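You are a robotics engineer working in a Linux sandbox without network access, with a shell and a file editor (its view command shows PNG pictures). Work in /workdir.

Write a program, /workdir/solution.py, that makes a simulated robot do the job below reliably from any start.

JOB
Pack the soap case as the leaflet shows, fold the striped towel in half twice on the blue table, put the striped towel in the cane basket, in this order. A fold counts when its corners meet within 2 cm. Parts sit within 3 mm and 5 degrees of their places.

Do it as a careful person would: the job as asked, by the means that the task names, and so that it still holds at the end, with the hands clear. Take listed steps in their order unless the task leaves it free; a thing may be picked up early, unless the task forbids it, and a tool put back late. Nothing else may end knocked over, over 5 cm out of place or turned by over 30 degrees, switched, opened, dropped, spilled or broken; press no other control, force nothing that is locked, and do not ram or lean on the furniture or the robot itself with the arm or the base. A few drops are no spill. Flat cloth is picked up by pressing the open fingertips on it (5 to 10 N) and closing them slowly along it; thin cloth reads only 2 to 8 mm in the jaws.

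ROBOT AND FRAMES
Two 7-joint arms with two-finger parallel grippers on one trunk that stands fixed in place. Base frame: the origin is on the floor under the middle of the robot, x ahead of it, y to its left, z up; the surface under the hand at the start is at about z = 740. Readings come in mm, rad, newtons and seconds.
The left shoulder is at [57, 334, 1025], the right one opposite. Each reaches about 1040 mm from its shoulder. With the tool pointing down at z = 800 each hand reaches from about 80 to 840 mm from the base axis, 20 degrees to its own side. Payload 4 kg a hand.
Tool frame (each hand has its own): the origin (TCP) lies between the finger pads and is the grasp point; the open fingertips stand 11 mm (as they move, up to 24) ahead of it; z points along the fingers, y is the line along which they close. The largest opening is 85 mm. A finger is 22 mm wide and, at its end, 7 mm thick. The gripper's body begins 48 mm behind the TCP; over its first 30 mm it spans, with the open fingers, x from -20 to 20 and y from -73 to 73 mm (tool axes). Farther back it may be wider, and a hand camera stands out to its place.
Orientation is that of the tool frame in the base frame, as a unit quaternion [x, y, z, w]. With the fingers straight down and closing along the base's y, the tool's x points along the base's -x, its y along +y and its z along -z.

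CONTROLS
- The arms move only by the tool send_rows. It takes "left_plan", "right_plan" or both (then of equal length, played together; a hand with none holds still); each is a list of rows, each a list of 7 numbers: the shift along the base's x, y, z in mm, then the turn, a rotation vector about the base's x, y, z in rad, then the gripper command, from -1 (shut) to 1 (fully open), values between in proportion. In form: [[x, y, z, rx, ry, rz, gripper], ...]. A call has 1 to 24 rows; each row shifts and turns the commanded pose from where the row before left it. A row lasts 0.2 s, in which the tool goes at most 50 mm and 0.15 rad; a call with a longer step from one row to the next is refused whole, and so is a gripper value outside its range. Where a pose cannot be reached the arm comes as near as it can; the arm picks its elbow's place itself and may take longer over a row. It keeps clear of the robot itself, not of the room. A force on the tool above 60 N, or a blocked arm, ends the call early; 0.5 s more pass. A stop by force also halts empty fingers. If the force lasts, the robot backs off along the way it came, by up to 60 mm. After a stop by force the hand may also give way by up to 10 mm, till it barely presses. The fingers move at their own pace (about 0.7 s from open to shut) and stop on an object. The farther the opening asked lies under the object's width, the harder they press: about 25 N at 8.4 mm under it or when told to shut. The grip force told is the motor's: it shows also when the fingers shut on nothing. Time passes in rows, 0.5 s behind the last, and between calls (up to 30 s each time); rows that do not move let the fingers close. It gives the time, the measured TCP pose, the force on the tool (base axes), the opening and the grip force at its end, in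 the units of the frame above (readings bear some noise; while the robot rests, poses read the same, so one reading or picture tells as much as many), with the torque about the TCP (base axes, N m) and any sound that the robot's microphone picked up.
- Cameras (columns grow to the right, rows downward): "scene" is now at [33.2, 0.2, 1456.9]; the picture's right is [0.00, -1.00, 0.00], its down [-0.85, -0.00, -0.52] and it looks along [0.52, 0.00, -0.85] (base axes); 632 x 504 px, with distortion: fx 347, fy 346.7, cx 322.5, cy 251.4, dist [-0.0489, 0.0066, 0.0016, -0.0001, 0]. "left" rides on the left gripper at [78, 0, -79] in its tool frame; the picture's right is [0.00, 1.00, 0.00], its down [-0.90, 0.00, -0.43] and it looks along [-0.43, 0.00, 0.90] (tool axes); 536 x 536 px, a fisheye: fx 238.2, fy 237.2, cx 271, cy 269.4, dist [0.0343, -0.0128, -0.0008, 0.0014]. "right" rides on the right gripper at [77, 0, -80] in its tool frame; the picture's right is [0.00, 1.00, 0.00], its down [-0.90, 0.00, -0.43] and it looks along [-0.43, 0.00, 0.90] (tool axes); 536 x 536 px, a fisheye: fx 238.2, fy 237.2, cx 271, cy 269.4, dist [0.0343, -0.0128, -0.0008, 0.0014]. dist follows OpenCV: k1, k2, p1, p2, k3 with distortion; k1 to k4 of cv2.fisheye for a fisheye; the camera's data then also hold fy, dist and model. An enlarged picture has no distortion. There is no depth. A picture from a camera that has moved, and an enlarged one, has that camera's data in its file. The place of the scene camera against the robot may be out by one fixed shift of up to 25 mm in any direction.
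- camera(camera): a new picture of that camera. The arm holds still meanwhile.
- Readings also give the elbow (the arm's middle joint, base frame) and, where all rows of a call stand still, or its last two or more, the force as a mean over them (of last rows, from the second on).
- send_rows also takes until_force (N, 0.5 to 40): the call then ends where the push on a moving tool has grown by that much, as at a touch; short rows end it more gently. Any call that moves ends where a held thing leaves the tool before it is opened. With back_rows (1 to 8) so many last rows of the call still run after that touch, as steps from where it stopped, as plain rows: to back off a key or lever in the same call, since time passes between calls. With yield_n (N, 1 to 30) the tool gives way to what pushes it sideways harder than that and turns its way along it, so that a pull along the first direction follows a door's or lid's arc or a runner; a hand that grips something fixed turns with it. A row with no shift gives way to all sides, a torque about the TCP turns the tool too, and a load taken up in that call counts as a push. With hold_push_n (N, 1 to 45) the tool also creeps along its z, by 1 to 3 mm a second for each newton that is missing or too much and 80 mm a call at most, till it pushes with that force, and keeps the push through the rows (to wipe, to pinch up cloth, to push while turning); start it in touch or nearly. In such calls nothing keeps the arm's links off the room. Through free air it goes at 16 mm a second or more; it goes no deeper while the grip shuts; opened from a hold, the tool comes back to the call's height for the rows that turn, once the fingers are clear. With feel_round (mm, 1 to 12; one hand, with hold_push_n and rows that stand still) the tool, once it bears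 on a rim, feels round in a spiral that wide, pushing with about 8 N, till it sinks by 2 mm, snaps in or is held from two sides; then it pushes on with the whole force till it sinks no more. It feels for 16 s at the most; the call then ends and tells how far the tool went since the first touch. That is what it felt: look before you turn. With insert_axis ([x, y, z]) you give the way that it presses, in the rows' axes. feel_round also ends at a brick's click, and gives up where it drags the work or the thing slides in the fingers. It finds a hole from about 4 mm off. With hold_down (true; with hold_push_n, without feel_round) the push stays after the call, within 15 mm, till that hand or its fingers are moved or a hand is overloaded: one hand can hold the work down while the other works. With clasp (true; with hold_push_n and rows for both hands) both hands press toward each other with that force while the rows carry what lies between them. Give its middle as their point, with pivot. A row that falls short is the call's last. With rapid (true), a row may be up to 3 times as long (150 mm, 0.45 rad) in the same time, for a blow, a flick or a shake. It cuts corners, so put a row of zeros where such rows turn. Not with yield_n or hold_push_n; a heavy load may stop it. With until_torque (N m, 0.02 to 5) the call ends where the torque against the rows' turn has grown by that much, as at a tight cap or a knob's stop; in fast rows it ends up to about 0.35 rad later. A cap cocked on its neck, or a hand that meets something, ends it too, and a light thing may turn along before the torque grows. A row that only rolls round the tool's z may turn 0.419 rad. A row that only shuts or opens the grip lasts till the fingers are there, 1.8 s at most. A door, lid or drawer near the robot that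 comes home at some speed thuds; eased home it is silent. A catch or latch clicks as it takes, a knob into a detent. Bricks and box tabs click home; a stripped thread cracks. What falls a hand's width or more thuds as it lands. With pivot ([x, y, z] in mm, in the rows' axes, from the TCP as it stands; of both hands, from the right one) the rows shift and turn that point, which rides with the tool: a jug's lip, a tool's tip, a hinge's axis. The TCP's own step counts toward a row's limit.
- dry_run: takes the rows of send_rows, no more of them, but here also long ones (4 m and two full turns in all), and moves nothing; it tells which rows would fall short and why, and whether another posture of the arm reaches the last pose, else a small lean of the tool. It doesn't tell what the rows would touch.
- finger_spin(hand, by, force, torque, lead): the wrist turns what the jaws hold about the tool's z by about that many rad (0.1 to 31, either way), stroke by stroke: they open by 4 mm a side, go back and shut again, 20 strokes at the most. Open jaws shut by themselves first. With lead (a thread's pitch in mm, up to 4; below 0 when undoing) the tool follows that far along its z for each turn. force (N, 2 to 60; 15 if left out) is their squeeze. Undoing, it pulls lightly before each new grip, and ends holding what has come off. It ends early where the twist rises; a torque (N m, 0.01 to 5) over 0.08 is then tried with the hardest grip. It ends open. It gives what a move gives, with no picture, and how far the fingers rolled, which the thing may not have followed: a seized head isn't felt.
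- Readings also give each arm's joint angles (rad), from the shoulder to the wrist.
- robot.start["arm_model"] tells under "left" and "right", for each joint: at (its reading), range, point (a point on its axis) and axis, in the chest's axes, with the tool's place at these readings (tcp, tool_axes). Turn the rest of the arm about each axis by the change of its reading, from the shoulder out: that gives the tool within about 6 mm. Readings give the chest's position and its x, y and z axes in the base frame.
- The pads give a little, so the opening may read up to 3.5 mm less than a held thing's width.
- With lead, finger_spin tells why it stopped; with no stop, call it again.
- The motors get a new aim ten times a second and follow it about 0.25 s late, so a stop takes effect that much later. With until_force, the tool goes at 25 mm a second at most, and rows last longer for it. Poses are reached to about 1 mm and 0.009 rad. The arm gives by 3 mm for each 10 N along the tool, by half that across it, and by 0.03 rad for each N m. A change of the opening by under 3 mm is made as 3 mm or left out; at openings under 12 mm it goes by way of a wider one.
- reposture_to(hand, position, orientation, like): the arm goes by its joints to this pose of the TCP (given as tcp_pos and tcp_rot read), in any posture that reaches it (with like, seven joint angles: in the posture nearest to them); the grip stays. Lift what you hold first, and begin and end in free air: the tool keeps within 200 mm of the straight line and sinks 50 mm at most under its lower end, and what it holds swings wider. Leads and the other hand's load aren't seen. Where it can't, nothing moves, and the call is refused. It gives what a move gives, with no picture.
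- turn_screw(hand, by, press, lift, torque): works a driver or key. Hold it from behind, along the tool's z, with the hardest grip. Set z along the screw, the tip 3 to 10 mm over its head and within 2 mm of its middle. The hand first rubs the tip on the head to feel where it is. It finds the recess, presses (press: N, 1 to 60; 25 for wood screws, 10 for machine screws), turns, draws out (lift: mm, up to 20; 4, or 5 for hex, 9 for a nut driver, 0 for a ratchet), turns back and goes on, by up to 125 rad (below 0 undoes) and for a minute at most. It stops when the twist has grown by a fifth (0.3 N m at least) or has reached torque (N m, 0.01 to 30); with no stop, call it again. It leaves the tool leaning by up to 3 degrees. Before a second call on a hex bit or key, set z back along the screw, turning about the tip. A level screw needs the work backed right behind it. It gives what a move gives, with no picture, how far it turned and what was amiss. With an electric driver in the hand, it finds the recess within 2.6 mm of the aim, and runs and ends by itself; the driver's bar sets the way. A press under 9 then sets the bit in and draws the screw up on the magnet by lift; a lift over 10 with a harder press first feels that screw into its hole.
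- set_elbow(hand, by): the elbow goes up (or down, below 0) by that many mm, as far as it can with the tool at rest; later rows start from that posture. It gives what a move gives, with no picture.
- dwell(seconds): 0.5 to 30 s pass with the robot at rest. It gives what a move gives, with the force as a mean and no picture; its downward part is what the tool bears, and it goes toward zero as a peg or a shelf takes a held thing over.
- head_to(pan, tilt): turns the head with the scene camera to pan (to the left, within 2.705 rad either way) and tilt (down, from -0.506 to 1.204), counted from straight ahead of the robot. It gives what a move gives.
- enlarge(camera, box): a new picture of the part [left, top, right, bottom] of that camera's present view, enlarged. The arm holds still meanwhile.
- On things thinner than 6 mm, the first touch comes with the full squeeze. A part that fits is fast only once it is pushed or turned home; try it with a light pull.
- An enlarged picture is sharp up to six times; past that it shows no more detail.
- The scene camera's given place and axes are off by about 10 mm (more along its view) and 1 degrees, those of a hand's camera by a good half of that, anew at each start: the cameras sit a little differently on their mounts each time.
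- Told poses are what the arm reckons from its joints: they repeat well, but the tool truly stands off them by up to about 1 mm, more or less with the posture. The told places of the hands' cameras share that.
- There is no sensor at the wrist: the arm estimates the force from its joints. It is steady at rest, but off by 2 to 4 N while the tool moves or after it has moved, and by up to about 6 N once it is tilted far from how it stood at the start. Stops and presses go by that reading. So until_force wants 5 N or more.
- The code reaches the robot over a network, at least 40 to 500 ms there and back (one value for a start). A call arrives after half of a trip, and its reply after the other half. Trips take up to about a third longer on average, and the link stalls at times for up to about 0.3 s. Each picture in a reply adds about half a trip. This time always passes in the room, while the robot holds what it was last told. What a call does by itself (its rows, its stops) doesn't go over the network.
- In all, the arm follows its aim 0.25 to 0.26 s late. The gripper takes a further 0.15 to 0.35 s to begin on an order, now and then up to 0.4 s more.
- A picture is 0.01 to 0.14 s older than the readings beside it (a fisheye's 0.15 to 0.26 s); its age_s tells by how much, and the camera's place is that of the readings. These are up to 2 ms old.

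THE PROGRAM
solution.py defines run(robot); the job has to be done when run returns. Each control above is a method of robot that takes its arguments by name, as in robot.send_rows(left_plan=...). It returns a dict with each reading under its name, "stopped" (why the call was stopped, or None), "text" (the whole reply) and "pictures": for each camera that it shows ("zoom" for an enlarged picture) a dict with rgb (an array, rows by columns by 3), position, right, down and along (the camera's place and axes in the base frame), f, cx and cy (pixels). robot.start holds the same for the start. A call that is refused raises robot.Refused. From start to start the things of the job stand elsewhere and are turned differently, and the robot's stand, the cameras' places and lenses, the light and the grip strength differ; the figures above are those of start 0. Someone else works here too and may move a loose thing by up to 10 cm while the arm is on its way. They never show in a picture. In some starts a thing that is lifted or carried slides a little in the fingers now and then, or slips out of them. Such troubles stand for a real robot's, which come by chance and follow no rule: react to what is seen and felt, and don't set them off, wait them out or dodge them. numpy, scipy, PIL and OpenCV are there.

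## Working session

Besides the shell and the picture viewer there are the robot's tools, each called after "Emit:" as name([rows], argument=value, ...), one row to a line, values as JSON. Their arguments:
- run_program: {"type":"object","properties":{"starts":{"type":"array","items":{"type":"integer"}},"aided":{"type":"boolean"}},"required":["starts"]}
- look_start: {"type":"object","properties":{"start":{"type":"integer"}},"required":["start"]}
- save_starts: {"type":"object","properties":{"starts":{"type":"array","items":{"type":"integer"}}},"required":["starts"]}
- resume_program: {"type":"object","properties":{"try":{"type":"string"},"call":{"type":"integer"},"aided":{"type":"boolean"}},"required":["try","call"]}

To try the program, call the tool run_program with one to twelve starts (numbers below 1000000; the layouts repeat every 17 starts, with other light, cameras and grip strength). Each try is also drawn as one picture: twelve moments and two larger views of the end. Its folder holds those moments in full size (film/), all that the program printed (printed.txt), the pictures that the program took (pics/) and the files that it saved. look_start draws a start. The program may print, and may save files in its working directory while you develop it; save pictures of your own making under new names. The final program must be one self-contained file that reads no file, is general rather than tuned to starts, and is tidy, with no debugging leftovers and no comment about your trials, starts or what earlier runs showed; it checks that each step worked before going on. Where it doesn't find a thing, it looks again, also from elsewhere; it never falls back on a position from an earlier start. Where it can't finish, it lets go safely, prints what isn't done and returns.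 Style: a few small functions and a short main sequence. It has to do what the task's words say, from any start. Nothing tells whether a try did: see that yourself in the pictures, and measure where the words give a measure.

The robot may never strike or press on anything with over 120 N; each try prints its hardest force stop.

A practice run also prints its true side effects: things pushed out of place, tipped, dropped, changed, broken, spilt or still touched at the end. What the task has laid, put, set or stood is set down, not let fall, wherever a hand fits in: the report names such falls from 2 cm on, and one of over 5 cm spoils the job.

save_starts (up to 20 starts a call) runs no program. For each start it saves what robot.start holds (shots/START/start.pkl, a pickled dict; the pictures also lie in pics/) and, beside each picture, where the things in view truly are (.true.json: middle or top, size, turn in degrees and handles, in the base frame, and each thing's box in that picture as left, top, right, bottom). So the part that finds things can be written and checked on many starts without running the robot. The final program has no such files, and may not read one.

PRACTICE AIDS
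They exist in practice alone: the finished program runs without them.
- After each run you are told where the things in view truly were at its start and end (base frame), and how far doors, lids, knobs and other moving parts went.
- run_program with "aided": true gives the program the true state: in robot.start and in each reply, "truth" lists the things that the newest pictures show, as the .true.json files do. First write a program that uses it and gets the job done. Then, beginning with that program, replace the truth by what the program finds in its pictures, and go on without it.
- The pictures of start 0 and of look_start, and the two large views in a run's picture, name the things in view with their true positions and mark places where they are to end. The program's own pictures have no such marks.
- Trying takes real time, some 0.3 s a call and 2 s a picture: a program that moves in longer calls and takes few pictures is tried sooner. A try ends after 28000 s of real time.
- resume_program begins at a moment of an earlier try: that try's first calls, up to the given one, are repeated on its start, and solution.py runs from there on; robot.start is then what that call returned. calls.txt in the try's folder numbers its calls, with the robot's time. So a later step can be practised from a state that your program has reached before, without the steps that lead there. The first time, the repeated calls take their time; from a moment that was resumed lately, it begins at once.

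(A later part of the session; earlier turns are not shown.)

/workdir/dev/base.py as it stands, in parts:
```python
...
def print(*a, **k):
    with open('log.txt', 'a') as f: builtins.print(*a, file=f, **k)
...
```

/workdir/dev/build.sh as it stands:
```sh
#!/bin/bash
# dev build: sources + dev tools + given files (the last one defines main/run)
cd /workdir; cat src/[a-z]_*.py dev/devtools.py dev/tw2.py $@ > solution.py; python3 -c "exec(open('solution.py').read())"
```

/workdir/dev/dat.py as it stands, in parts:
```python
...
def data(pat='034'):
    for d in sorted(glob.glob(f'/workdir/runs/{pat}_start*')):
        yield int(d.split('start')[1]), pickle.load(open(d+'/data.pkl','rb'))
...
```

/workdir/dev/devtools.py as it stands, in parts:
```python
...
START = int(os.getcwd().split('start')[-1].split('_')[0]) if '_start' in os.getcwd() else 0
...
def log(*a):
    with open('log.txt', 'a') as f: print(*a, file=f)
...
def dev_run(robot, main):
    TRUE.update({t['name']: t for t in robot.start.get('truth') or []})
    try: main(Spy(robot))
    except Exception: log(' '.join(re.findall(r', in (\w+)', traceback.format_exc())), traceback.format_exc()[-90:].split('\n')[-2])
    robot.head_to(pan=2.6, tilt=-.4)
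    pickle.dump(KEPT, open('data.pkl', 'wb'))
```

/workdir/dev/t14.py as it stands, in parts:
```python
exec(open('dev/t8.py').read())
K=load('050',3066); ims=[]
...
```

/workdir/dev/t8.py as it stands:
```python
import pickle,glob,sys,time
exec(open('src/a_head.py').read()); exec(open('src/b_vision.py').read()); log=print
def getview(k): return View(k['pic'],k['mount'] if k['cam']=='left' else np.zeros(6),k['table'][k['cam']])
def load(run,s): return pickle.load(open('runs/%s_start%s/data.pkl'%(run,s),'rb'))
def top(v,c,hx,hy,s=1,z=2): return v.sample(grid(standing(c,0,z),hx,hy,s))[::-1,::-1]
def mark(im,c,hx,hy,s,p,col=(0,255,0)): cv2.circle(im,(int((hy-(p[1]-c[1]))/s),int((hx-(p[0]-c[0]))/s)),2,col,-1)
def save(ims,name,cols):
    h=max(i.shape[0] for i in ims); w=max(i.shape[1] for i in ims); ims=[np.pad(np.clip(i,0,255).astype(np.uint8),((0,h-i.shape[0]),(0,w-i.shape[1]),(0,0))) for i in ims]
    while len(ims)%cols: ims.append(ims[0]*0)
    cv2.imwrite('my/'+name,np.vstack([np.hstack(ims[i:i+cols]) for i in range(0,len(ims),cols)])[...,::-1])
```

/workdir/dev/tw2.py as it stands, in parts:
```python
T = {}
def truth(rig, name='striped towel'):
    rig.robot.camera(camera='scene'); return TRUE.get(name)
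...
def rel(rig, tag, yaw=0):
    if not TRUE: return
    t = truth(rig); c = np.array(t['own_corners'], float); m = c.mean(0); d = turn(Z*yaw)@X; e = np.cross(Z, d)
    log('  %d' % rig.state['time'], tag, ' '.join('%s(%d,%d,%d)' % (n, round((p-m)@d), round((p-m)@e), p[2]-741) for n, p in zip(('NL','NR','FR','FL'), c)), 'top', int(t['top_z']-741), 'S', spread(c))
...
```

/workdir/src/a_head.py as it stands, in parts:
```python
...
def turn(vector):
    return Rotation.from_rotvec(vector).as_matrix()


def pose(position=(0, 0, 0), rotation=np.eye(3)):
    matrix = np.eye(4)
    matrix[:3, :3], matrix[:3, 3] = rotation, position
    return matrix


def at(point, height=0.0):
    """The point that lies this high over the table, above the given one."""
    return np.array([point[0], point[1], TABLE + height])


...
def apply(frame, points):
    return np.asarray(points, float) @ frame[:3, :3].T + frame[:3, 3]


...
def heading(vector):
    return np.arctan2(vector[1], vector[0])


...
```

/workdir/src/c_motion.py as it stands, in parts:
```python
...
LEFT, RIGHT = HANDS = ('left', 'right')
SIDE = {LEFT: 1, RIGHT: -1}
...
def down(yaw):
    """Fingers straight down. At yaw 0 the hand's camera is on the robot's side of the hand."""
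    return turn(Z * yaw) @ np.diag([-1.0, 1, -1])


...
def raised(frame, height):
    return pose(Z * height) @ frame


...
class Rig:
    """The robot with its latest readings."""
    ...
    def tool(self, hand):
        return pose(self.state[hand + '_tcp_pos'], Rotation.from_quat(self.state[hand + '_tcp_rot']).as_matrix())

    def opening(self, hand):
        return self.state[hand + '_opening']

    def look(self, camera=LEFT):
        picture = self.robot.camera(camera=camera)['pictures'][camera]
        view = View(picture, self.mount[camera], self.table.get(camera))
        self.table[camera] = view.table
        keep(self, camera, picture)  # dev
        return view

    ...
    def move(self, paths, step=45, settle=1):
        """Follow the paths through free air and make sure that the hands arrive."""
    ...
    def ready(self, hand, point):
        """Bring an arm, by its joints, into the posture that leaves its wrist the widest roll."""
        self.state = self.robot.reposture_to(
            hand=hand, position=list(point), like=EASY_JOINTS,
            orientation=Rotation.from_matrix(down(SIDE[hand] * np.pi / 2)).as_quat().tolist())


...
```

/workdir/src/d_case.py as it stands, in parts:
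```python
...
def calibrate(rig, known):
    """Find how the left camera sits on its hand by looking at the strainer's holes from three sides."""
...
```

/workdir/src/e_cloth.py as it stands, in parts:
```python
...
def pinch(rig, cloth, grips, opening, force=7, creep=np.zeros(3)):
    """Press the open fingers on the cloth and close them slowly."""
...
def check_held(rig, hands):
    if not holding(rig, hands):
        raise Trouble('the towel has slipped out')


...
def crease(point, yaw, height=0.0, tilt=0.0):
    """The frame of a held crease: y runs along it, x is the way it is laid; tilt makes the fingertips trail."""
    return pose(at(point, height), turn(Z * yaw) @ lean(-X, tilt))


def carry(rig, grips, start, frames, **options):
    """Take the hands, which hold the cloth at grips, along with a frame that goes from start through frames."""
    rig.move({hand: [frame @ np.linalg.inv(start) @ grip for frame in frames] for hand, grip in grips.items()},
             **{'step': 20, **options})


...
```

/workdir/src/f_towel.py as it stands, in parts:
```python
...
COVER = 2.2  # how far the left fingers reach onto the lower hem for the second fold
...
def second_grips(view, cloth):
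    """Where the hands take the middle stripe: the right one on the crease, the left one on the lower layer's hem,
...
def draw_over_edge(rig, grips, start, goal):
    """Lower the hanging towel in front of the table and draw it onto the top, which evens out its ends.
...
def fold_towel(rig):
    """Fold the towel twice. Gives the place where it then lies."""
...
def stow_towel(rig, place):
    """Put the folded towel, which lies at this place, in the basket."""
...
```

```bash
cd /workdir; cat > dev/r2.py <<'E'
def state(rig, tag):
    c = np.array(truth(rig)['own_corners'], float); nl, nr, fr, fl = c
    log('  %s L(z%d,y%d) R(z%d,y%d) F(z%d,y%d) o%.1f %.1f' % (tag, nl[2]-fl[2], nl[1]-fl[1], nr[2]-fr[2], nr[1]-fr[1], fr[2]-fl[2], fr[1]-fl[1], rig.opening(LEFT), rig.opening(RIGHT))); rig.look(LEFT)
def yawed(g, a):
    tips = apply(g, Z*24); return pose(tips, turn(Z*a)) @ pose(-tips) @ g
PROFILES = {'old': ((0, 62), (.05, 113), (.15, 164), (.3, 205), (.5, 205), (.75, 205), (1, 205)),
            'early': ((.15, 50), (.35, 80), (.6, 115), (.85, 155), (1, 205)),
            'low': ((.25, 35), (.5, 45), (.75, 80), (1, 130), (1, 205)),
            'mid': ((0, 62), (.1, 100), (.4, 125), (.7, 150), (1, 175), (1, 205))}
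def main(robot):
    rig = Rig(robot); rig.asked = {h: 0 for h in HANDS}; rig.look(LEFT); truth(rig)
    G = {h: rig.tool(h) for h in HANDS}; P = {h: apply(G[h], Z*24) for h in HANDS}
    edge = TRUE['blue table']['top'][0]-348; yaw = heading(P[RIGHT]-P[LEFT])+np.pi/2
    start = crease(sum(P.values())/2, yaw); origin = start[:3, 3]; goal = at((edge+48, max(origin[1], .8*(edge-427))))
    rig.move({hand: [raised(rig.tool(hand), 30)] for hand in HANDS}, step=15, settle=0)
    H = {LEFT: G[LEFT], RIGHT: yawed(G[RIGHT], YAW)}
    carry(rig, H, start, [crease(origin+(goal-origin)*s, yaw*(1-s), h) for s, h in PROFILES[PROFILE]], settle=3)
    carry(rig, G, start, [crease(goal, 0, 205)], settle=1)
    state(rig, '%s %.2f' % (PROFILE, YAW))
    draw_over_edge(rig, G, start, goal); rel(rig, 'fold2')
def run(robot): dev_run(robot, main)
E
echo "PROFILE, YAW = 'old', -.15" > dev/v.py; dev/build.sh dev/r2.py dev/v.py; for r in 050_start3070 050_start3061 049_start2918 048_start2745 048_start2799 048_start2836; do python3 - <<E
import pickle
K=pickle.load(open('runs/$r/data.pkl','rb')); t=[k['time'] for k in K if k['tag'].startswith('pinch/second_fold')][-1]
L=[l.split() for l in open('runs/$r/calls.txt') if l[0].isdigit()]
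i=[n for n,l in enumerate(L) if float(l[1])>=t-.2 and l[3]=='camera'][0]
print('$r',' '.join('%s:%s%s'%(l[0],l[1],l[3][0]) for l in L[i:i+8]))
E
done
```

```text
050_start3070 148:273.1c 149:274.8s 150:277.2s 151:279.9s 152:281.8s 153:283.6s 154:285.4s 155:286.9s
050_start3061 147:277.3c 148:278.9s 149:282.1s 150:284.8s 151:286.6s 152:288.0s 153:293.3s 154:298.9s
049_start2918 35:73.6c 36:74.9s 37:77.1s 38:80.1s 39:82.2s 40:83.4s 41:88.5s 42:88.6c
048_start2745 74:156.2c 75:157.8s 76:160.2s 77:162.8s 78:164.6s 79:166.4s 80:168.2s 81:169.6s
048_start2799 35:86.8c 36:88.2s 37:90.6s 38:93.2s 39:95.0s 40:96.7s 41:98.5s 42:99.9s
048_start2836 37:73.9c 38:75.2s 39:77.3s 40:80.2s 41:81.8s 42:83.4s 43:85.0s 44:86.2s
```

Emit:
resume_program(try="052_start3504", call=41, aided=true)

```text
start 3504: the program ran to its end; ended at 108 s after 13 calls; force stops 0; side effects: none; picture: runs/054_start3504/film.png
truly, at the start (base frame, mm): copper soap case middle [592.0, 217.0, 756.0], turned -88.0 degrees; soap strainer middle [460.0, 210.0, 761.0], turned -83.0 degrees; laurel soap middle [662.0, 382.0, 757.0], turned -109.0 degrees; rose soap middle [531.0, 424.0, 757.0], turned -54.0 degrees; pumice stone middle [444.0, 364.0, 757.0], turned 18.0 degrees; henna pot middle [701.0, 439.0, 757.0], turned 90.0 degrees; copper case lid middle [752.0, 269.0, 769.0], turned -87.0 degrees; striped towel middle [599.0, -119.0, 741.0], its own corners [[448.0, 84.0, 741.0], [464.0, -317.0, 741.0], [742.0, -316.0, 741.0], [725.0, 84.0, 741.0]], 100% lying open; blue table top [750.0, -70.0, 740.0], turned -90.0 degrees; hamam basket top [655.0, -466.0, 745.0], turned -82.0 degrees
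truly, at the end (base frame, mm): copper soap case middle [592.0, 217.0, 756.0], turned -88.0 degrees; soap strainer middle [460.0, 210.0, 761.0], turned -83.0 degrees; laurel soap middle [662.0, 382.0, 757.0], turned -109.0 degrees; rose soap middle [531.0, 424.0, 757.0], turned -54.0 degrees; pumice stone middle [444.0, 364.0, 757.0], turned 18.0 degrees; henna pot middle [701.0, 439.0, 757.0], turned 90.0 degrees; copper case lid middle [752.0, 269.0, 769.0], turned -87.0 degrees; striped towel middle [562.0, -30.0, 747.0], its own corners [[461.0, 31.0, 741.0], [463.0, 25.0, 746.0], [461.0, 29.0, 744.0], [462.0, 19.0, 742.0]], 27% lying open; blue table top [750.0, -70.0, 740.0], turned -90.0 degrees; leaflet middle [944.0, 235.0, 873.0], turned -97.0 degrees
```

```bash
cd /workdir; cat > dev/last.sh <<'E'
#!/bin/bash
d=$(ls -d /workdir/runs/* | sort | tail -1); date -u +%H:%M; echo ${d##*/}; cut -c1-200 $d/log.txt
E
chmod +x dev/last.sh; dev/last.sh; echo "PROFILE, YAW = 'early', -.15" > dev/v.py; dev/build.sh dev/r2.py dev/v.py
```

```text
19:17
054_start3504
  old -0.15 L(z0,y18) R(z8,y3) F(z-3,y0) o1.9 3.2
  104 fold2 NL(-1,5,0) NR(1,-1,5) FR(-1,3,3) FL(0,-7,1) top 31 S 12
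```

Emit:
resume_program(try="052_start3504", call=41, aided=true)

```text
start 3504: the program ran to its end; ended at 107 s after 13 calls; force stops 0; side effects: none; picture: runs/055_start3504/film.png
truly, at the start (base frame, mm): copper soap case middle [592.0, 217.0, 756.0], turned -88.0 degrees; soap strainer middle [460.0, 210.0, 761.0], turned -83.0 degrees; laurel soap middle [662.0, 382.0, 757.0], turned -109.0 degrees; rose soap middle [531.0, 424.0, 757.0], turned -54.0 degrees; pumice stone middle [444.0, 364.0, 757.0], turned 18.0 degrees; henna pot middle [701.0, 439.0, 757.0], turned 90.0 degrees; copper case lid middle [752.0, 269.0, 769.0], turned -87.0 degrees; striped towel middle [599.0, -119.0, 741.0], its own corners [[448.0, 84.0, 741.0], [464.0, -317.0, 741.0], [742.0, -316.0, 741.0], [725.0, 84.0, 741.0]], 100% lying open; blue table top [750.0, -70.0, 740.0], turned -90.0 degrees; hamam basket top [655.0, -466.0, 745.0], turned -82.0 degrees
truly, at the end (base frame, mm): copper soap case middle [592.0, 217.0, 756.0], turned -88.0 degrees; soap strainer middle [460.0, 210.0, 761.0], turned -83.0 degrees; laurel soap middle [662.0, 382.0, 757.0], turned -109.0 degrees; rose soap middle [531.0, 424.0, 757.0], turned -54.0 degrees; pumice stone middle [444.0, 364.0, 757.0], turned 18.0 degrees; henna pot middle [701.0, 439.0, 757.0], turned 90.0 degrees; copper case lid middle [752.0, 269.0, 769.0], turned -87.0 degrees; striped towel middle [562.0, -28.0, 747.0], its own corners [[463.0, 33.0, 741.0], [465.0, 28.0, 746.0], [463.0, 33.0, 744.0], [464.0, 26.0, 742.0]], 26% lying open; blue table top [750.0, -70.0, 740.0], turned -90.0 degrees; leaflet middle [944.0, 235.0, 873.0], turned -97.0 degrees
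```

```bash
cd /workdir; dev/last.sh
```

```text
19:19
055_start3504
  early -0.15 L(z0,y16) R(z8,y1) F(z-2,y-2) o1.9 3.2
  104 fold2 NL(-1,3,0) NR(1,-2,5) FR(-1,3,3) FL(0,-4,1) top 29 S 7
```

```bash
cd /workdir; cat > dev/t15.py <<'E'
exec(open('dev/t8.py').read())
ims=[]
def cut(k): return cv2.resize(np.asarray(k['pic']['rgb'])[0:340,200:345],None,fx=1.25,fy=1.25)
for s in (3504,3558,3486,3540): ims.append(cut([k for k in load('052',s) if k['tag'].startswith('second_fold/')][1]))
for r in ('054','055'): ims.append(cut(load(r,3504)[1]))
K=load('053',3504); ims+=[cut(K[i]) for i in (1,2,7,8)]; ims.append(cut(load('055',3504)[0]))
save(ims,'a1.png',6)
E
python3 dev/t15.py
```

```text
(no output)
```

View /workdir/my/a1.png

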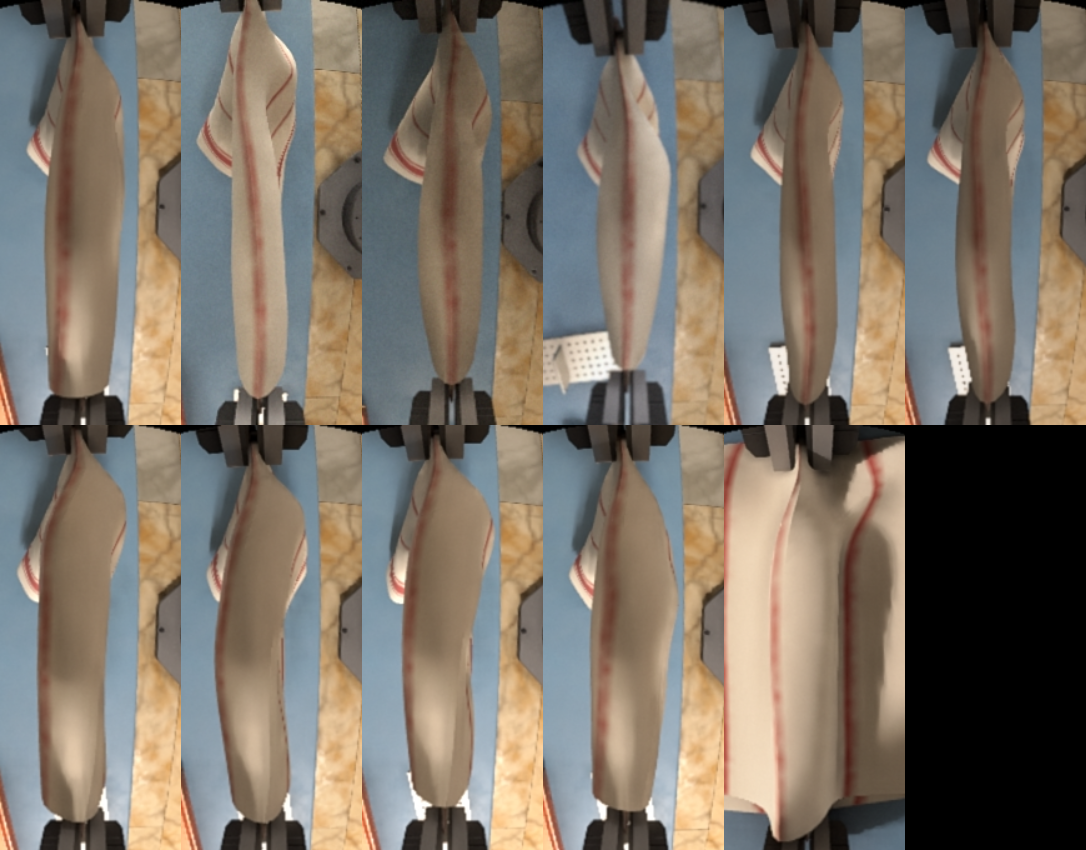

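```bash
cd /workdir; cat > dev/m7.py <<'E'
def state(rig, tag):
    c = np.array(truth(rig)['own_corners'], float); nl, nr, fr, fl = c
    log('  %s L(z%d,y%d) R(z%d,y%d) F(z%d,y%d) o%.1f %.1f' % (tag, nl[2]-fl[2], nl[1]-fl[1], nr[2]-fr[2], nr[1]-fr[1], fr[2]-fl[2], fr[1]-fl[1], rig.opening(LEFT), rig.opening(RIGHT))); rig.look(LEFT)
def yawed(g, a):
    tips = apply(g, Z*24); return pose(tips, turn(Z*a)) @ pose(-tips) @ g
PROFILES = {'old': ((0, 62), (.05, 113), (.15, 164), (.3, 205), (.5, 205), (.75, 205), (1, 205)),
            'early': ((.15, 50), (.35, 80), (.6, 115), (.85, 155), (1, 205)),
            'low': ((.25, 35), (.5, 45), (.75, 80), (1, 130), (1, 205)),
            'mid': ((0, 62), (.1, 100), (.4, 125), (.7, 150), (1, 175), (1, 205))}
def second_fold(rig, cloth, view, edge):
    across, along = cloth.frame[:3, 0], cloth.frame[:3, 1]
    points, grips = second_grips(view, cloth)
    for h, d in ((LEFT, T['delta']), (RIGHT, T['ot']+2.5)): points[h] = points[h]+along*d; grips[h] = pose(along*d)@grips[h]
    beside = {hand: at(points[hand] + Y * 130 * SIDE[hand], 140) for hand in HANDS}
    rig.move({hand: [pose(beside[hand], down(2.4 * SIDE[hand])), pose(beside[hand], grips[hand][:3, :3])] for hand in HANDS}, settle=0)
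    pinch(rig, cloth, grips, T.get('o', 48)); rig.look(LEFT)
    grips = {LEFT: grips[LEFT], RIGHT: pose(across * T.get('taut', 4)) @ grips[RIGHT]}
    start = crease(sum(points.values()) / 2, heading(along))
    origin, goal = start[:3, 3], at((edge + 48, max(cloth.frame[1, 3], .8 * (edge - 427))))
    rig.move({hand: [raised(rig.tool(hand), 30)] for hand in HANDS}, step=15, settle=0)
    G = {LEFT: grips[LEFT], RIGHT: yawed(grips[RIGHT], T['yaw'])}
    carry(rig, G, start, [crease(origin+(goal-origin)*s, heading(along)*(1-s), h) for s, h in PROFILES[T['profile']]], settle=1)
    carry(rig, grips, start, [crease(goal, 0, 205)], settle=3)
    state(rig, 'hang'); check_held(rig, grips)
    draw_over_edge(rig, grips, start, goal)
    return goal + X * 105
def main(robot):
    global COVER
    rig = Rig(robot); V = START//17 % 12; COVER = 4
    T.update(variant(V)); log(*T.values())
    rig.ready(RIGHT, (420, -380, 1040)); rig.ready(LEFT, (520, 340, 1040))
    calibrate(rig, {}); stow_towel(rig, fold_towel(rig))
def run(robot): dev_run(robot, main)
E
cat > dev/v.py <<'E'
def variant(V): return dict(delta=[-2.5, 2.5][V % 2], ot=[-2.5, 2][V//2 % 2], profile=['early', 'low', 'mid'][V//4], yaw=0)
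E
cat > dev/tl.sh <<'E'
#!/bin/bash
# one line per start for towel runs
for d in $(ls -d /workdir/runs/$1_start* | sort -t t -k3 -V); do f=$d/log.txt
echo "${d##*start} $(grep -v '^mount\|^ ' $f | head -1 | cut -c1-40) |$(grep ' hang ' $f | tail -1 | sed 's/.*hang//') |$(grep ' fold2' $f | sed 's/.*fold2//; s/,-*[0-9]*)/)/g; s/ [NF][LR]//g; s/top.*S/S/') | $(grep pinch $f | tail -1 | sed 's/.*pinch//') $(grep hang3 $f | sed 's/.*S/S/')$(grep END $f | sed 's/.*END//; s/,-*[0-9]*)/)/g; s/ [NF][LR]//g; s/ top/ t/') $(grep -h 'TROUBLE\|dev_run\|STOPPED' $f | cut -c1-90)"; done
E
chmod +x dev/tl.sh; dev/build.sh dev/m7.py dev/v.py; python3 -c "print([3672+V*17+l for V,l in enumerate([0,1,2,3,4,5,7,8,9,10,14,16])])"
```

```text
[3672, 3690, 3708, 3726, 3744, 3762, 3781, 3799, 3817, 3835, 3856, 3875]
```

Emit:
run_program(starts=[3672,3690,3708,3726,3744,3762,3781,3799,3817,3835,3856,3875], aided=true)

```text
start 3672: the program ran to its end; ended at 181 s after 78 calls; force stops 0; side effects: none; picture: runs/056_start3672/film.png
truly, at the start (base frame, mm): copper soap case middle [551.0, 253.0, 756.0], turned -86.0 degrees; soap strainer middle [434.0, 226.0, 761.0], turned -87.0 degrees; laurel soap middle [609.0, 496.0, 757.0], turned 88.0 degrees; rose soap middle [688.0, 474.0, 757.0], turned 161.0 degrees; pumice stone middle [716.0, 380.0, 757.0], turned -65.0 degrees; henna pot middle [366.0, 207.0, 757.0], turned 81.0 degrees; copper case lid middle [733.0, 247.0, 769.0], turned -90.0 degrees; striped towel middle [547.0, -65.0, 741.0], its own corners [[410.0, 145.0, 748.0], [401.0, -255.0, 741.0], [678.0, -270.0, 741.0], [686.0, 131.0, 741.0]], 100% lying open; blue table top [700.0, -20.0, 740.0], turned -90.0 degrees; hamam basket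 top [604.0, -418.0, 745.0], turned -89.0 degrees; cane basket middle [604.0, -418.0, 760.0], turned -89.0 degrees
truly, at the end (base frame, mm): copper soap case middle [551.0, 253.0, 756.0], turned -86.0 degrees; soap strainer middle [434.0, 226.0, 761.0], turned -87.0 degrees; henna pot middle [366.0, 207.0, 757.0], turned 81.0 degrees; copper case lid middle [733.0, 247.0, 769.0], turned -90.0 degrees; striped towel middle [596.0, -412.0, 752.0], its own corners [[512.0, -346.0, 746.0], [512.0, -350.0, 751.0], [511.0, -342.0, 749.0], [513.0, -353.0, 748.0]], 24% lying open; blue table top [700.0, -20.0, 740.0], turned -90.0 degrees; hamam basket top [604.0, -418.0, 745.0], turned -89.0 degrees; cane basket middle [604.0, -418.0, 760.0], turned -89.0 degrees

start 3690: the program ran to its end; ended at 176 s after 81 calls; force stops 0; side effects: none; picture: runs/056_start3690/film.png
truly, at the start (base frame, mm): copper soap case middle [564.0, 272.0, 756.0], turned -94.0 degrees; soap strainer middle [435.0, 306.0, 761.0], turned -103.0 degrees; laurel soap middle [773.0, 286.0, 757.0], turned 14.0 degrees; rose soap middle [566.0, 430.0, 757.0], turned -101.0 degrees; pumice stone middle [734.0, 439.0, 757.0], turned 49.0 degrees; henna pot middle [675.0, 502.0, 757.0], turned -1.0 degrees; copper case lid middle [678.0, 273.0, 769.0], turned -85.0 degrees; striped towel middle [596.0, -67.0, 741.0], its own corners [[427.0, 121.0, 741.0], [480.0, -277.0, 741.0], [756.0, -250.0, 741.0], [703.0, 147.0, 741.0]], 100% lying open; blue table top [700.0, -20.0, 740.0], turned -90.0 degrees; hamam basket top [542.0, -418.0, 745.0], turned -85.0 degrees; cane basket middle [542.0, -418.0, 760.0], turned -85.0 degrees
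truly, at the end (base frame, mm): copper soap case middle [564.0, 272.0, 756.0], turned -94.0 degrees; soap strainer middle [435.0, 306.0, 761.0], turned -103.0 degrees; copper case lid middle [678.0, 273.0, 769.0], turned -85.0 degrees; striped towel middle [526.0, -412.0, 755.0], its own corners [[459.0, -357.0, 747.0], [453.0, -360.0, 750.0], [455.0, -356.0, 750.0], [457.0, -363.0, 748.0]], 21% lying open; blue table top [700.0, -20.0, 740.0], turned -90.0 degrees; hamam basket top [542.0, -418.0, 745.0], turned -85.0 degrees; cane basket middle [542.0, -418.0, 760.0], turned -85.0 degrees

start 3708: the program ran to its end; ended at 189 s after 83 calls; force stops 0; side effects: none; picture: runs/056_start3708/film.png
truly, at the start (base frame, mm): copper soap case middle [592.0, 217.0, 756.0], turned -88.0 degrees; soap strainer middle [460.0, 210.0, 761.0], turned -83.0 degrees; laurel soap middle [662.0, 383.0, 757.0], turned -109.0 degrees; rose soap middle [531.0, 425.0, 757.0], turned -54.0 degrees; pumice stone middle [444.0, 364.0, 757.0], turned 18.0 degrees; henna pot middle [701.0, 440.0, 757.0], turned 90.0 degrees; copper case lid middle [752.0, 269.0, 769.0], turned -87.0 degrees; striped towel middle [599.0, -119.0, 741.0], its own corners [[448.0, 84.0, 741.0], [464.0, -317.0, 741.0], [742.0, -316.0, 741.0], [725.0, 85.0, 741.0]], 100% lying open; blue table top [750.0, -70.0, 740.0], turned -90.0 degrees; hamam basket top [655.0, -466.0, 745.0], turned -81.0 degrees
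truly, at the end (base frame, mm): copper soap case middle [592.0, 217.0, 756.0], turned -88.0 degrees; soap strainer middle [460.0, 210.0, 761.0], turned -83.0 degrees; laurel soap middle [662.0, 383.0, 757.0], turned -109.0 degrees; rose soap middle [531.0, 425.0, 757.0], turned -54.0 degrees; pumice stone middle [444.0, 364.0, 757.0], turned 18.0 degrees; copper case lid middle [752.0, 269.0, 769.0], turned -87.0 degrees; striped towel middle [635.0, -450.0, 754.0], its own corners [[568.0, -403.0, 746.0], [564.0, -407.0, 750.0], [565.0, -400.0, 749.0], [569.0, -410.0, 748.0]], 21% lying open; blue table top [750.0, -70.0, 740.0], turned -90.0 degrees; hamam basket top [655.0, -466.0, 745.0], turned -81.0 degrees; cane basket middle [655.0, -466.0, 760.0], turned -81.0 degrees

start 3726: the program ran to its end; ended at 185 s after 85 calls; force stops 0; side effects: none; picture: runs/056_start3726/film.png
truly, at the start (base frame, mm): copper soap case middle [598.0, 331.0, 756.0], turned -93.0 degrees; soap strainer middle [463.0, 303.0, 761.0], turned 115.0 degrees; laurel soap middle [531.0, 466.0, 757.0], turned -72.0 degrees; rose soap middle [514.0, 555.0, 757.0], turned -40.0 degrees; pumice stone middle [610.0, 552.0, 757.0], turned 90.0 degrees; henna pot middle [444.0, 484.0, 757.0], turned 111.0 degrees; copper case lid middle [746.0, 337.0, 769.0], turned -100.0 degrees; striped towel middle [653.0, -6.0, 741.0], its own corners [[502.0, 197.0, 741.0], [518.0, -204.0, 741.0], [796.0, -203.0, 741.0], [779.0, 197.0, 741.0]], 100% lying open; blue table top [750.0, 30.0, 740.0], turned -90.0 degrees; hamam basket top [573.0, -345.0, 745.0], turned -84.0 degrees
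truly, at the end (base frame, mm): copper soap case middle [598.0, 331.0, 756.0], turned -93.0 degrees; soap strainer middle [463.0, 303.0, 761.0], turned 115.0 degrees; laurel soap middle [531.0, 466.0, 757.0], turned -72.0 degrees; rose soap middle [514.0, 555.0, 757.0], turned -40.0 degrees; henna pot middle [444.0, 484.0, 757.0], turned 111.0 degrees; copper case lid middle [746.0, 337.0, 769.0], turned -100.0 degrees; striped towel middle [563.0, -325.0, 756.0], its own corners [[493.0, -280.0, 746.0], [488.0, -283.0, 747.0], [489.0, -276.0, 747.0], [493.0, -285.0, 746.0]], 21% lying open; blue table top [750.0, 30.0, 740.0], turned -90.0 degrees; hamam basket top [573.0, -345.0, 745.0], turned -84.0 degrees; cane basket middle [573.0, -345.0, 760.0], turned -84.0 degrees

start 3744: the program ran to its end; ended at 175 s after 83 calls; force stops 0; side effects: none; picture: runs/056_start3744/film.png
truly, at the start (base frame, mm): copper soap case middle [605.0, 451.0, 756.0], turned -171.0 degrees; soap strainer middle [535.0, 155.0, 761.0], turned 7.0 degrees; laurel soap middle [531.0, 298.0, 757.0], turned -133.0 degrees; rose soap middle [756.0, 440.0, 757.0], turned 121.0 degrees; pumice stone middle [809.0, 344.0, 757.0], turned -121.0 degrees; henna pot middle [732.0, 341.0, 757.0], turned 23.0 degrees; copper case lid middle [719.0, 194.0, 769.0], turned 88.0 degrees; striped towel middle [620.0, -111.0, 741.0], its own corners [[466.0, 89.0, 741.0], [488.0, -311.0, 741.0], [765.0, -306.0, 741.0], [743.0, 94.0, 741.0]], 100% lying open; blue table top [750.0, -70.0, 740.0], turned -90.0 degrees; hamam basket top [683.0, -461.0, 745.0], turned -87.0 degrees
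truly, at the end (base frame, mm): copper soap case middle [605.0, 451.0, 756.0], turned -171.0 degrees; soap strainer middle [535.0, 155.0, 761.0], turned 7.0 degrees; laurel soap middle [531.0, 298.0, 757.0], turned -133.0 degrees; henna pot middle [732.0, 341.0, 757.0], turned 23.0 degrees; copper case lid middle [719.0, 194.0, 769.0], turned 88.0 degrees; striped towel middle [706.0, -403.0, 758.0], its own corners [[756.0, -251.0, 741.0], [593.0, -402.0, 746.0], [600.0, -395.0, 746.0], [741.0, -259.0, 744.0]], 36% lying open; blue table top [750.0, -70.0, 740.0], turned -90.0 degrees; hamam basket top [683.0, -461.0, 745.0], turned -87.0 degrees; cane basket middle [683.0, -461.0, 760.0], turned -87.0 degrees

start 3762: the program ran to its end; ended at 186 s after 83 calls; force stops 0; side effects: none; picture: runs/056_start3762/film.png
truly, at the start (base frame, mm): copper soap case middle [550.0, 194.0, 756.0], turned 87.0 degrees; soap strainer middle [416.0, 240.0, 761.0], turned -97.0 degrees; laurel soap middle [443.0, 425.0, 757.0], turned -107.0 degrees; rose soap middle [628.0, 339.0, 757.0], turned -164.0 degrees; pumice stone middle [716.0, 350.0, 757.0], turned -43.0 degrees; henna pot middle [512.0, 373.0, 757.0], turned 172.0 degrees; copper case lid middle [685.0, 169.0, 769.0], turned -70.0 degrees; striped towel middle [536.0, -146.0, 741.0], its own corners [[374.0, 48.0, 741.0], [412.0, -351.0, 741.0], [689.0, -335.0, 741.0], [650.0, 63.0, 741.0]], 100% lying open; blue table top [700.0, -120.0, 740.0], turned -90.0 degrees; hamam basket top [624.0, -521.0, 745.0], turned -67.0 degrees
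truly, at the end (base frame, mm): copper soap case middle [550.0, 194.0, 756.0], turned 87.0 degrees; soap strainer middle [416.0, 240.0, 761.0], turned -97.0 degrees; laurel soap middle [443.0, 425.0, 757.0], turned -107.0 degrees; rose soap middle [628.0, 339.0, 757.0], turned -164.0 degrees; henna pot middle [512.0, 373.0, 757.0], turned 172.0 degrees; copper case lid middle [685.0, 169.0, 769.0], turned -70.0 degrees; striped towel middle [621.0, -508.0, 754.0], its own corners [[545.0, -464.0, 746.0], [534.0, -469.0, 747.0], [537.0, -465.0, 747.0], [543.0, -471.0, 747.0]], 25% lying open; blue table top [700.0, -120.0, 740.0], turned -90.0 degrees; hamam basket top [624.0, -521.0, 745.0], turned -67.0 degrees; cane basket middle [624.0, -521.0, 760.0], turned -67.0 degrees

start 3781: the program ran to its end; ended at 168 s after 85 calls; force stops 0; side effects: none; picture: runs/056_start3781/film.png
truly, at the start (base frame, mm): copper soap case middle [597.0, 359.0, 756.0], turned -86.0 degrees; soap strainer middle [480.0, 360.0, 761.0], turned -109.0 degrees; laurel soap middle [562.0, 544.0, 757.0], turned 179.0 degrees; rose soap middle [734.0, 557.0, 757.0], turned 60.0 degrees; pumice stone middle [446.0, 528.0, 757.0], turned 8.0 degrees; henna pot middle [625.0, 553.0, 757.0], turned -151.0 degrees; copper case lid middle [732.0, 356.0, 769.0], turned -109.0 degrees; striped towel middle [600.0, 1.0, 741.0], its own corners [[441.0, 198.0, 741.0], [473.0, -202.0, 741.0], [750.0, -191.0, 741.0], [718.0, 209.0, 741.0]], 100% lying open; blue table top [750.0, 30.0, 740.0], turned -90.0 degrees; hamam basket top [680.0, -337.0, 745.0], turned -94.0 degrees; cane basket middle [680.0, -337.0, 760.0], turned -94.0 degrees
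truly, at the end (base frame, mm): copper soap case middle [597.0, 359.0, 756.0], turned -86.0 degrees; soap strainer middle [459.0, 316.0, 761.0], turned -109.0 degrees; laurel soap middle [562.0, 544.0, 757.0], turned 179.0 degrees; pumice stone middle [446.0, 528.0, 757.0], turned 8.0 degrees; copper case lid middle [732.0, 356.0, 769.0], turned -109.0 degrees; striped towel middle [668.0, -333.0, 755.0], its own corners [[607.0, -269.0, 747.0], [596.0, -279.0, 751.0], [603.0, -268.0, 751.0], [604.0, -279.0, 749.0]], 22% lying open; blue table top [750.0, 30.0, 740.0], turned -90.0 degrees; hamam basket top [680.0, -337.0, 745.0], turned -94.0 degrees; cane basket middle [680.0, -337.0, 760.0], turned -94.0 degrees

start 3799: the program ran to its end; ended at 202 s after 85 calls; force stops 0; side effects: none; picture: runs/056_start3799/film.png
truly, at the start (base frame, mm): copper soap case middle [539.0, 154.0, 756.0], turned -87.0 degrees; soap strainer middle [435.0, 165.0, 761.0], turned -97.0 degrees; laurel soap middle [749.0, 412.0, 757.0], turned -21.0 degrees; rose soap middle [605.0, 386.0, 757.0], turned 101.0 degrees; pumice stone middle [540.0, 321.0, 757.0], turned -22.0 degrees; henna pot middle [666.0, 334.0, 757.0], turned 7.0 degrees; copper case lid middle [674.0, 178.0, 769.0], turned -83.0 degrees; striped towel middle [560.0, -150.0, 741.0], its own corners [[393.0, 40.0, 741.0], [441.0, -358.0, 741.0], [718.0, -335.0, 741.0], [669.0, 62.0, 741.0]], 100% lying open; blue table top [700.0, -120.0, 740.0], turned -90.0 degrees; hamam basket top [580.0, -533.0, 745.0], turned -73.0 degrees
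truly, at the end (base frame, mm): copper soap case middle [539.0, 154.0, 756.0], turned -87.0 degrees; soap strainer middle [435.0, 165.0, 761.0], turned -97.0 degrees; rose soap middle [605.0, 386.0, 757.0], turned 101.0 degrees; pumice stone middle [540.0, 321.0, 757.0], turned -22.0 degrees; copper case lid middle [674.0, 178.0, 769.0], turned -83.0 degrees; striped towel middle [548.0, -521.0, 756.0], its own corners [[492.0, -477.0, 746.0], [478.0, -484.0, 749.0], [484.0, -479.0, 746.0], [488.0, -480.0, 746.0]], 23% lying open; blue table top [700.0, -120.0, 740.0], turned -90.0 degrees; hamam basket top [580.0, -533.0, 745.0], turned -73.0 degrees; cane basket middle [580.0, -533.0, 760.0], turned -73.0 degrees

start 3817: the program ran to its end; ended at 204 s after 83 calls; force stops 0; side effects: none; picture: runs/056_start3817/film.png
truly, at the start (base frame, mm): copper soap case middle [604.0, 204.0, 756.0], turned -99.0 degrees; soap strainer middle [485.0, 214.0, 761.0], turned -100.0 degrees; laurel soap middle [537.0, 351.0, 757.0], turned -83.0 degrees; rose soap middle [580.0, 443.0, 757.0], turned 174.0 degrees; pumice stone middle [673.0, 423.0, 757.0], turned 94.0 degrees; henna pot middle [473.0, 421.0, 757.0], turned -168.0 degrees; copper case lid middle [751.0, 197.0, 769.0], turned -70.0 degrees; striped towel middle [649.0, -118.0, 741.0], its own corners [[498.0, 85.0, 741.0], [514.0, -316.0, 741.0], [791.0, -315.0, 741.0], [775.0, 85.0, 741.0]], 100% lying open; blue table top [750.0, -70.0, 740.0], turned -90.0 degrees; hamam basket top [635.0, -458.0, 745.0], turned -76.0 degrees; cane basket middle [635.0, -458.0, 760.0], turned -76.0 degrees
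truly, at the end (base frame, mm): copper soap case middle [604.0, 204.0, 756.0], turned -99.0 degrees; soap strainer middle [485.0, 214.0, 761.0], turned -100.0 degrees; laurel soap middle [537.0, 351.0, 757.0], turned -83.0 degrees; rose soap middle [580.0, 443.0, 757.0], turned 174.0 degrees; henna pot middle [473.0, 421.0, 757.0], turned -168.0 degrees; copper case lid middle [751.0, 197.0, 769.0], turned -70.0 degrees; striped towel middle [626.0, -454.0, 755.0], its own corners [[590.0, -394.0, 748.0], [555.0, -399.0, 746.0], [558.0, -399.0, 746.0], [594.0, -407.0, 746.0]], 23% lying open; blue table top [750.0, -70.0, 740.0], turned -90.0 degrees; hamam basket top [635.0, -458.0, 745.0], turned -76.0 degrees; cane basket middle [635.0, -458.0, 760.0], turned -76.0 degrees

start 3835: the program ran to its end; ended at 167 s after 83 calls; force stops 0; side effects: none; picture: runs/056_start3835/film.png
truly, at the start (base frame, mm): copper soap case middle [564.0, 225.0, 756.0], turned -99.0 degrees; soap strainer middle [462.0, 183.0, 761.0], turned -91.0 degrees; laurel soap middle [552.0, 416.0, 757.0], turned 91.0 degrees; rose soap middle [751.0, 453.0, 757.0], turned -118.0 degrees; pumice stone middle [632.0, 416.0, 757.0], turned -154.0 degrees; henna pot middle [432.0, 358.0, 757.0], turned 63.0 degrees; copper case lid middle [709.0, 248.0, 769.0], turned -86.0 degrees; striped towel middle [600.0, -112.0, 741.0], its own corners [[462.0, 100.0, 741.0], [453.0, -301.0, 741.0], [730.0, -318.0, 741.0], [739.0, 83.0, 741.0]], 100% lying open; blue table top [700.0, -70.0, 740.0], turned -90.0 degrees; hamam basket top [562.0, -476.0, 745.0], turned -104.0 degrees
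truly, at the end (base frame, mm): copper soap case middle [564.0, 225.0, 756.0], turned -99.0 degrees; soap strainer middle [462.0, 183.0, 761.0], turned -91.0 degrees; laurel soap middle [552.0, 416.0, 757.0], turned 91.0 degrees; henna pot middle [432.0, 358.0, 757.0], turned 63.0 degrees; copper case lid middle [709.0, 248.0, 769.0], turned -86.0 degrees; striped towel middle [551.0, -462.0, 755.0], its own corners [[507.0, -386.0, 747.0], [497.0, -392.0, 752.0], [504.0, -388.0, 752.0], [505.0, -394.0, 750.0]], 22% lying open; blue table top [700.0, -70.0, 740.0], turned -90.0 degrees; hamam basket top [562.0, -476.0, 745.0], turned -104.0 degrees; cane basket middle [562.0, -476.0, 760.0], turned -104.0 degrees

start 3856: the program ran to its end; ended at 115 s after 34 calls; force stops 0; side effects: none; picture: runs/056_start3856/film.png
truly, at the start (base frame, mm): copper soap case middle [592.0, 254.0, 756.0], turned -84.0 degrees; soap strainer middle [454.0, 245.0, 761.0], turned -87.0 degrees; laurel soap middle [557.0, 419.0, 757.0], turned 50.0 degrees; rose soap middle [572.0, 507.0, 757.0], turned -144.0 degrees; pumice stone middle [659.0, 466.0, 757.0], turned 87.0 degrees; henna pot middle [437.0, 390.0, 757.0], turned 78.0 degrees; copper case lid middle [754.0, 284.0, 769.0], turned -83.0 degrees; striped towel middle [599.0, -44.0, 741.0], its own corners [[452.0, 162.0, 741.0], [460.0, -239.0, 741.0], [737.0, -244.0, 741.0], [729.0, 157.0, 741.0]], 100% lying open; blue table top [750.0, -20.0, 740.0], turned -90.0 degrees; hamam basket top [732.0, -415.0, 745.0], turned -101.0 degrees
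truly, at the end (base frame, mm): copper soap case middle [592.0, 254.0, 756.0], turned -84.0 degrees; soap strainer middle [454.0, 245.0, 761.0], turned -87.0 degrees; striped towel middle [599.0, -44.0, 741.0], its own corners [[452.0, 162.0, 741.0], [460.0, -239.0, 741.0], [737.0, -244.0, 741.0], [729.0, 157.0, 741.0]], 100% lying open; blue table top [750.0, -20.0, 740.0], turned -90.0 degrees; hamam basket top [732.0, -415.0, 745.0], turned -101.0 degrees; cane basket middle [732.0, -415.0, 760.0], turned -101.0 degrees

start 3875: the program ran to its end; ended at 167 s after 80 calls; force stops 0; side effects: none; picture: runs/056_start3875/film.png
truly, at the start (base frame, mm): copper soap case middle [591.0, 302.0, 756.0], turned -89.0 degrees; soap strainer middle [437.0, 235.0, 761.0], turned 119.0 degrees; laurel soap middle [458.0, 396.0, 757.0], turned 101.0 degrees; rose soap middle [537.0, 437.0, 757.0], turned 122.0 degrees; pumice stone middle [455.0, 482.0, 757.0], turned 86.0 degrees; henna pot middle [618.0, 509.0, 757.0], turned -173.0 degrees; copper case lid middle [708.0, 363.0, 769.0], turned -80.0 degrees; striped towel middle [586.0, -70.0, 741.0], its own corners [[445.0, 139.0, 741.0], [443.0, -262.0, 741.0], [720.0, -274.0, 741.0], [722.0, 127.0, 741.0]], 100% lying open; blue table top [700.0, -20.0, 740.0], turned -90.0 degrees; hamam basket top [576.0, -428.0, 745.0], turned -91.0 degrees
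truly, at the end (base frame, mm): copper soap case middle [591.0, 302.0, 756.0], turned -89.0 degrees; soap strainer middle [437.0, 235.0, 761.0], turned 119.0 degrees; laurel soap middle [458.0, 396.0, 757.0], turned 101.0 degrees; rose soap middle [537.0, 437.0, 757.0], turned 122.0 degrees; pumice stone middle [455.0, 482.0, 757.0], turned 86.0 degrees; copper case lid middle [708.0, 363.0, 769.0], turned -80.0 degrees; striped towel middle [585.0, -415.0, 753.0], its own corners [[543.0, -335.0, 746.0], [527.0, -341.0, 746.0], [538.0, -335.0, 748.0], [537.0, -344.0, 747.0]], 24% lying open; blue table top [700.0, -20.0, 740.0], turned -90.0 degrees; hamam basket top [576.0, -428.0, 745.0], turned -91.0 degrees; cane basket middle [576.0, -428.0, 760.0], turned -91.0 degrees
```

```bash
cd /workdir; dev/tl.sh 056
```

```text
3672 -2.5 -2.5 early 0 | L(z-1,y12) R(z6,y-6) F(z-1,y-1) o2.4 4.3 |(-1,1)(1,-2)(1,7)(0,-6) S 13 |  (10.0, 22.2) S 12(0,2)(0,-2)(-1,6)(1,-5) t 39 S 11 
3690 2.5 -2.5 early 0 | L(z-1,y8) R(z5,y-9) F(z0,y0) o2.0 4.1 |(-1,3)(1,-4)(1,6)(-1,-4) S 10 |  (7.5, 20.4) S 14(3,2)(-3,-1)(-1,3)(1,-4) t 43 S 8 dev_run main stow_towel <run_path>.Trouble: the towel does not lie wholly in the basket
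3708 -2.5 2 early 0 | L(z-1,y14) R(z4,y-2) F(z1,y1) o1.9 2.8 |(-1,2)(1,-2)(1,6)(0,-5) S 11 |  (13.6, 25.0) S 10(2,2)(-3,-2)(-1,5)(2,-5) t 41 S 11 
3726 2.5 2 early 0 | L(z-1,y12) R(z4,y-7) F(z0,y-2) o2.1 4.0 |(-1,1)(1,-2)(0,6)(0,-6) S 12 |  (13.7, 26.8) S 9(2,1)(-3,-2)(-1,5)(2,-4) t 39 S 10 
3744 -2.5 -2.5 low 0 | L(z-1,y11) R(z5,y0) F(z0,y1) o2.0 2.8 |(-1,1)(1,-2)(2,6)(-1,-6) S 12 |  (13.2, 38.4) S 190(84,76)(-80,-75)(-72,-68)(68,68) t 47 S 222 dev_run main stow_towel <run_path>.Trouble: the towel does not lie wholly in the basket
3762 2.5 -2.5 low 0 | L(z-2,y9) R(z5,y0) F(z-2,y-4) o2.0 3.6 |(1,2)(-2,-4)(-1,2)(3,0) S 8 |  (9.2, 20.3) S 13(6,1)(-6,1)(-2,3)(1,-5) t 35 S 12 
3781 -2.5 2 low 0 | L(z-1,y15) R(z5,y-4) F(z1,y0) o2.0 2.8 |(-2,5)(0,-6)(2,6)(0,-6) S 12 |  (12.4, 37.3) S 17(4,5)(-6,-5)(0,6)(2,-5) t 39 S 15 
3799 2.5 2 low 0 | L(z-2,y8) R(z7,y1) F(z-2,y-5) o2.8 3.6 |(0,4)(0,-2)(-2,0)(2,-2) S 9 |  (8.4, 23.3) S 11(7,1)(-8,-1)(-1,1)(2,-1) t 47 S 16 
3817 -2.5 -2.5 mid 0 | L(z-2,y9) R(z7,y-1) F(z-2,y-4) o2.7 3.2 |(0,6)(1,-4)(-2,-1)(1,-2) S 11 |  (7.3, 33.6) S 9(17,2)(-19,5)(-16,4)(18,-11) t 40 S 40 
3835 2.5 -2.5 mid 0 | L(z-2,y8) R(z6,y-3) F(z-2,y-3) o2.4 3.3 |(0,5)(0,-5)(0,2)(0,-3) S 11 |  (7.5, 25.3) S 14(3,5)(-6,-3)(0,2)(3,-4) t 40 S 13 
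3856 -2.5 2 mid 0 | | |   dev_run main calibrate locate <run_path>.Trouble: the strainer could not be measured
3875 2.5 2 mid 0 | L(z-2,y14) R(z5,y-5) F(z0,y2) o2.1 3.2 |(-2,6)(0,-6)(2,5)(0,-5) S 13 |  (13.6, 28.6) S 16(7,4)(-9,-2)(2,4)(1,-5) t 34 S 17 
```

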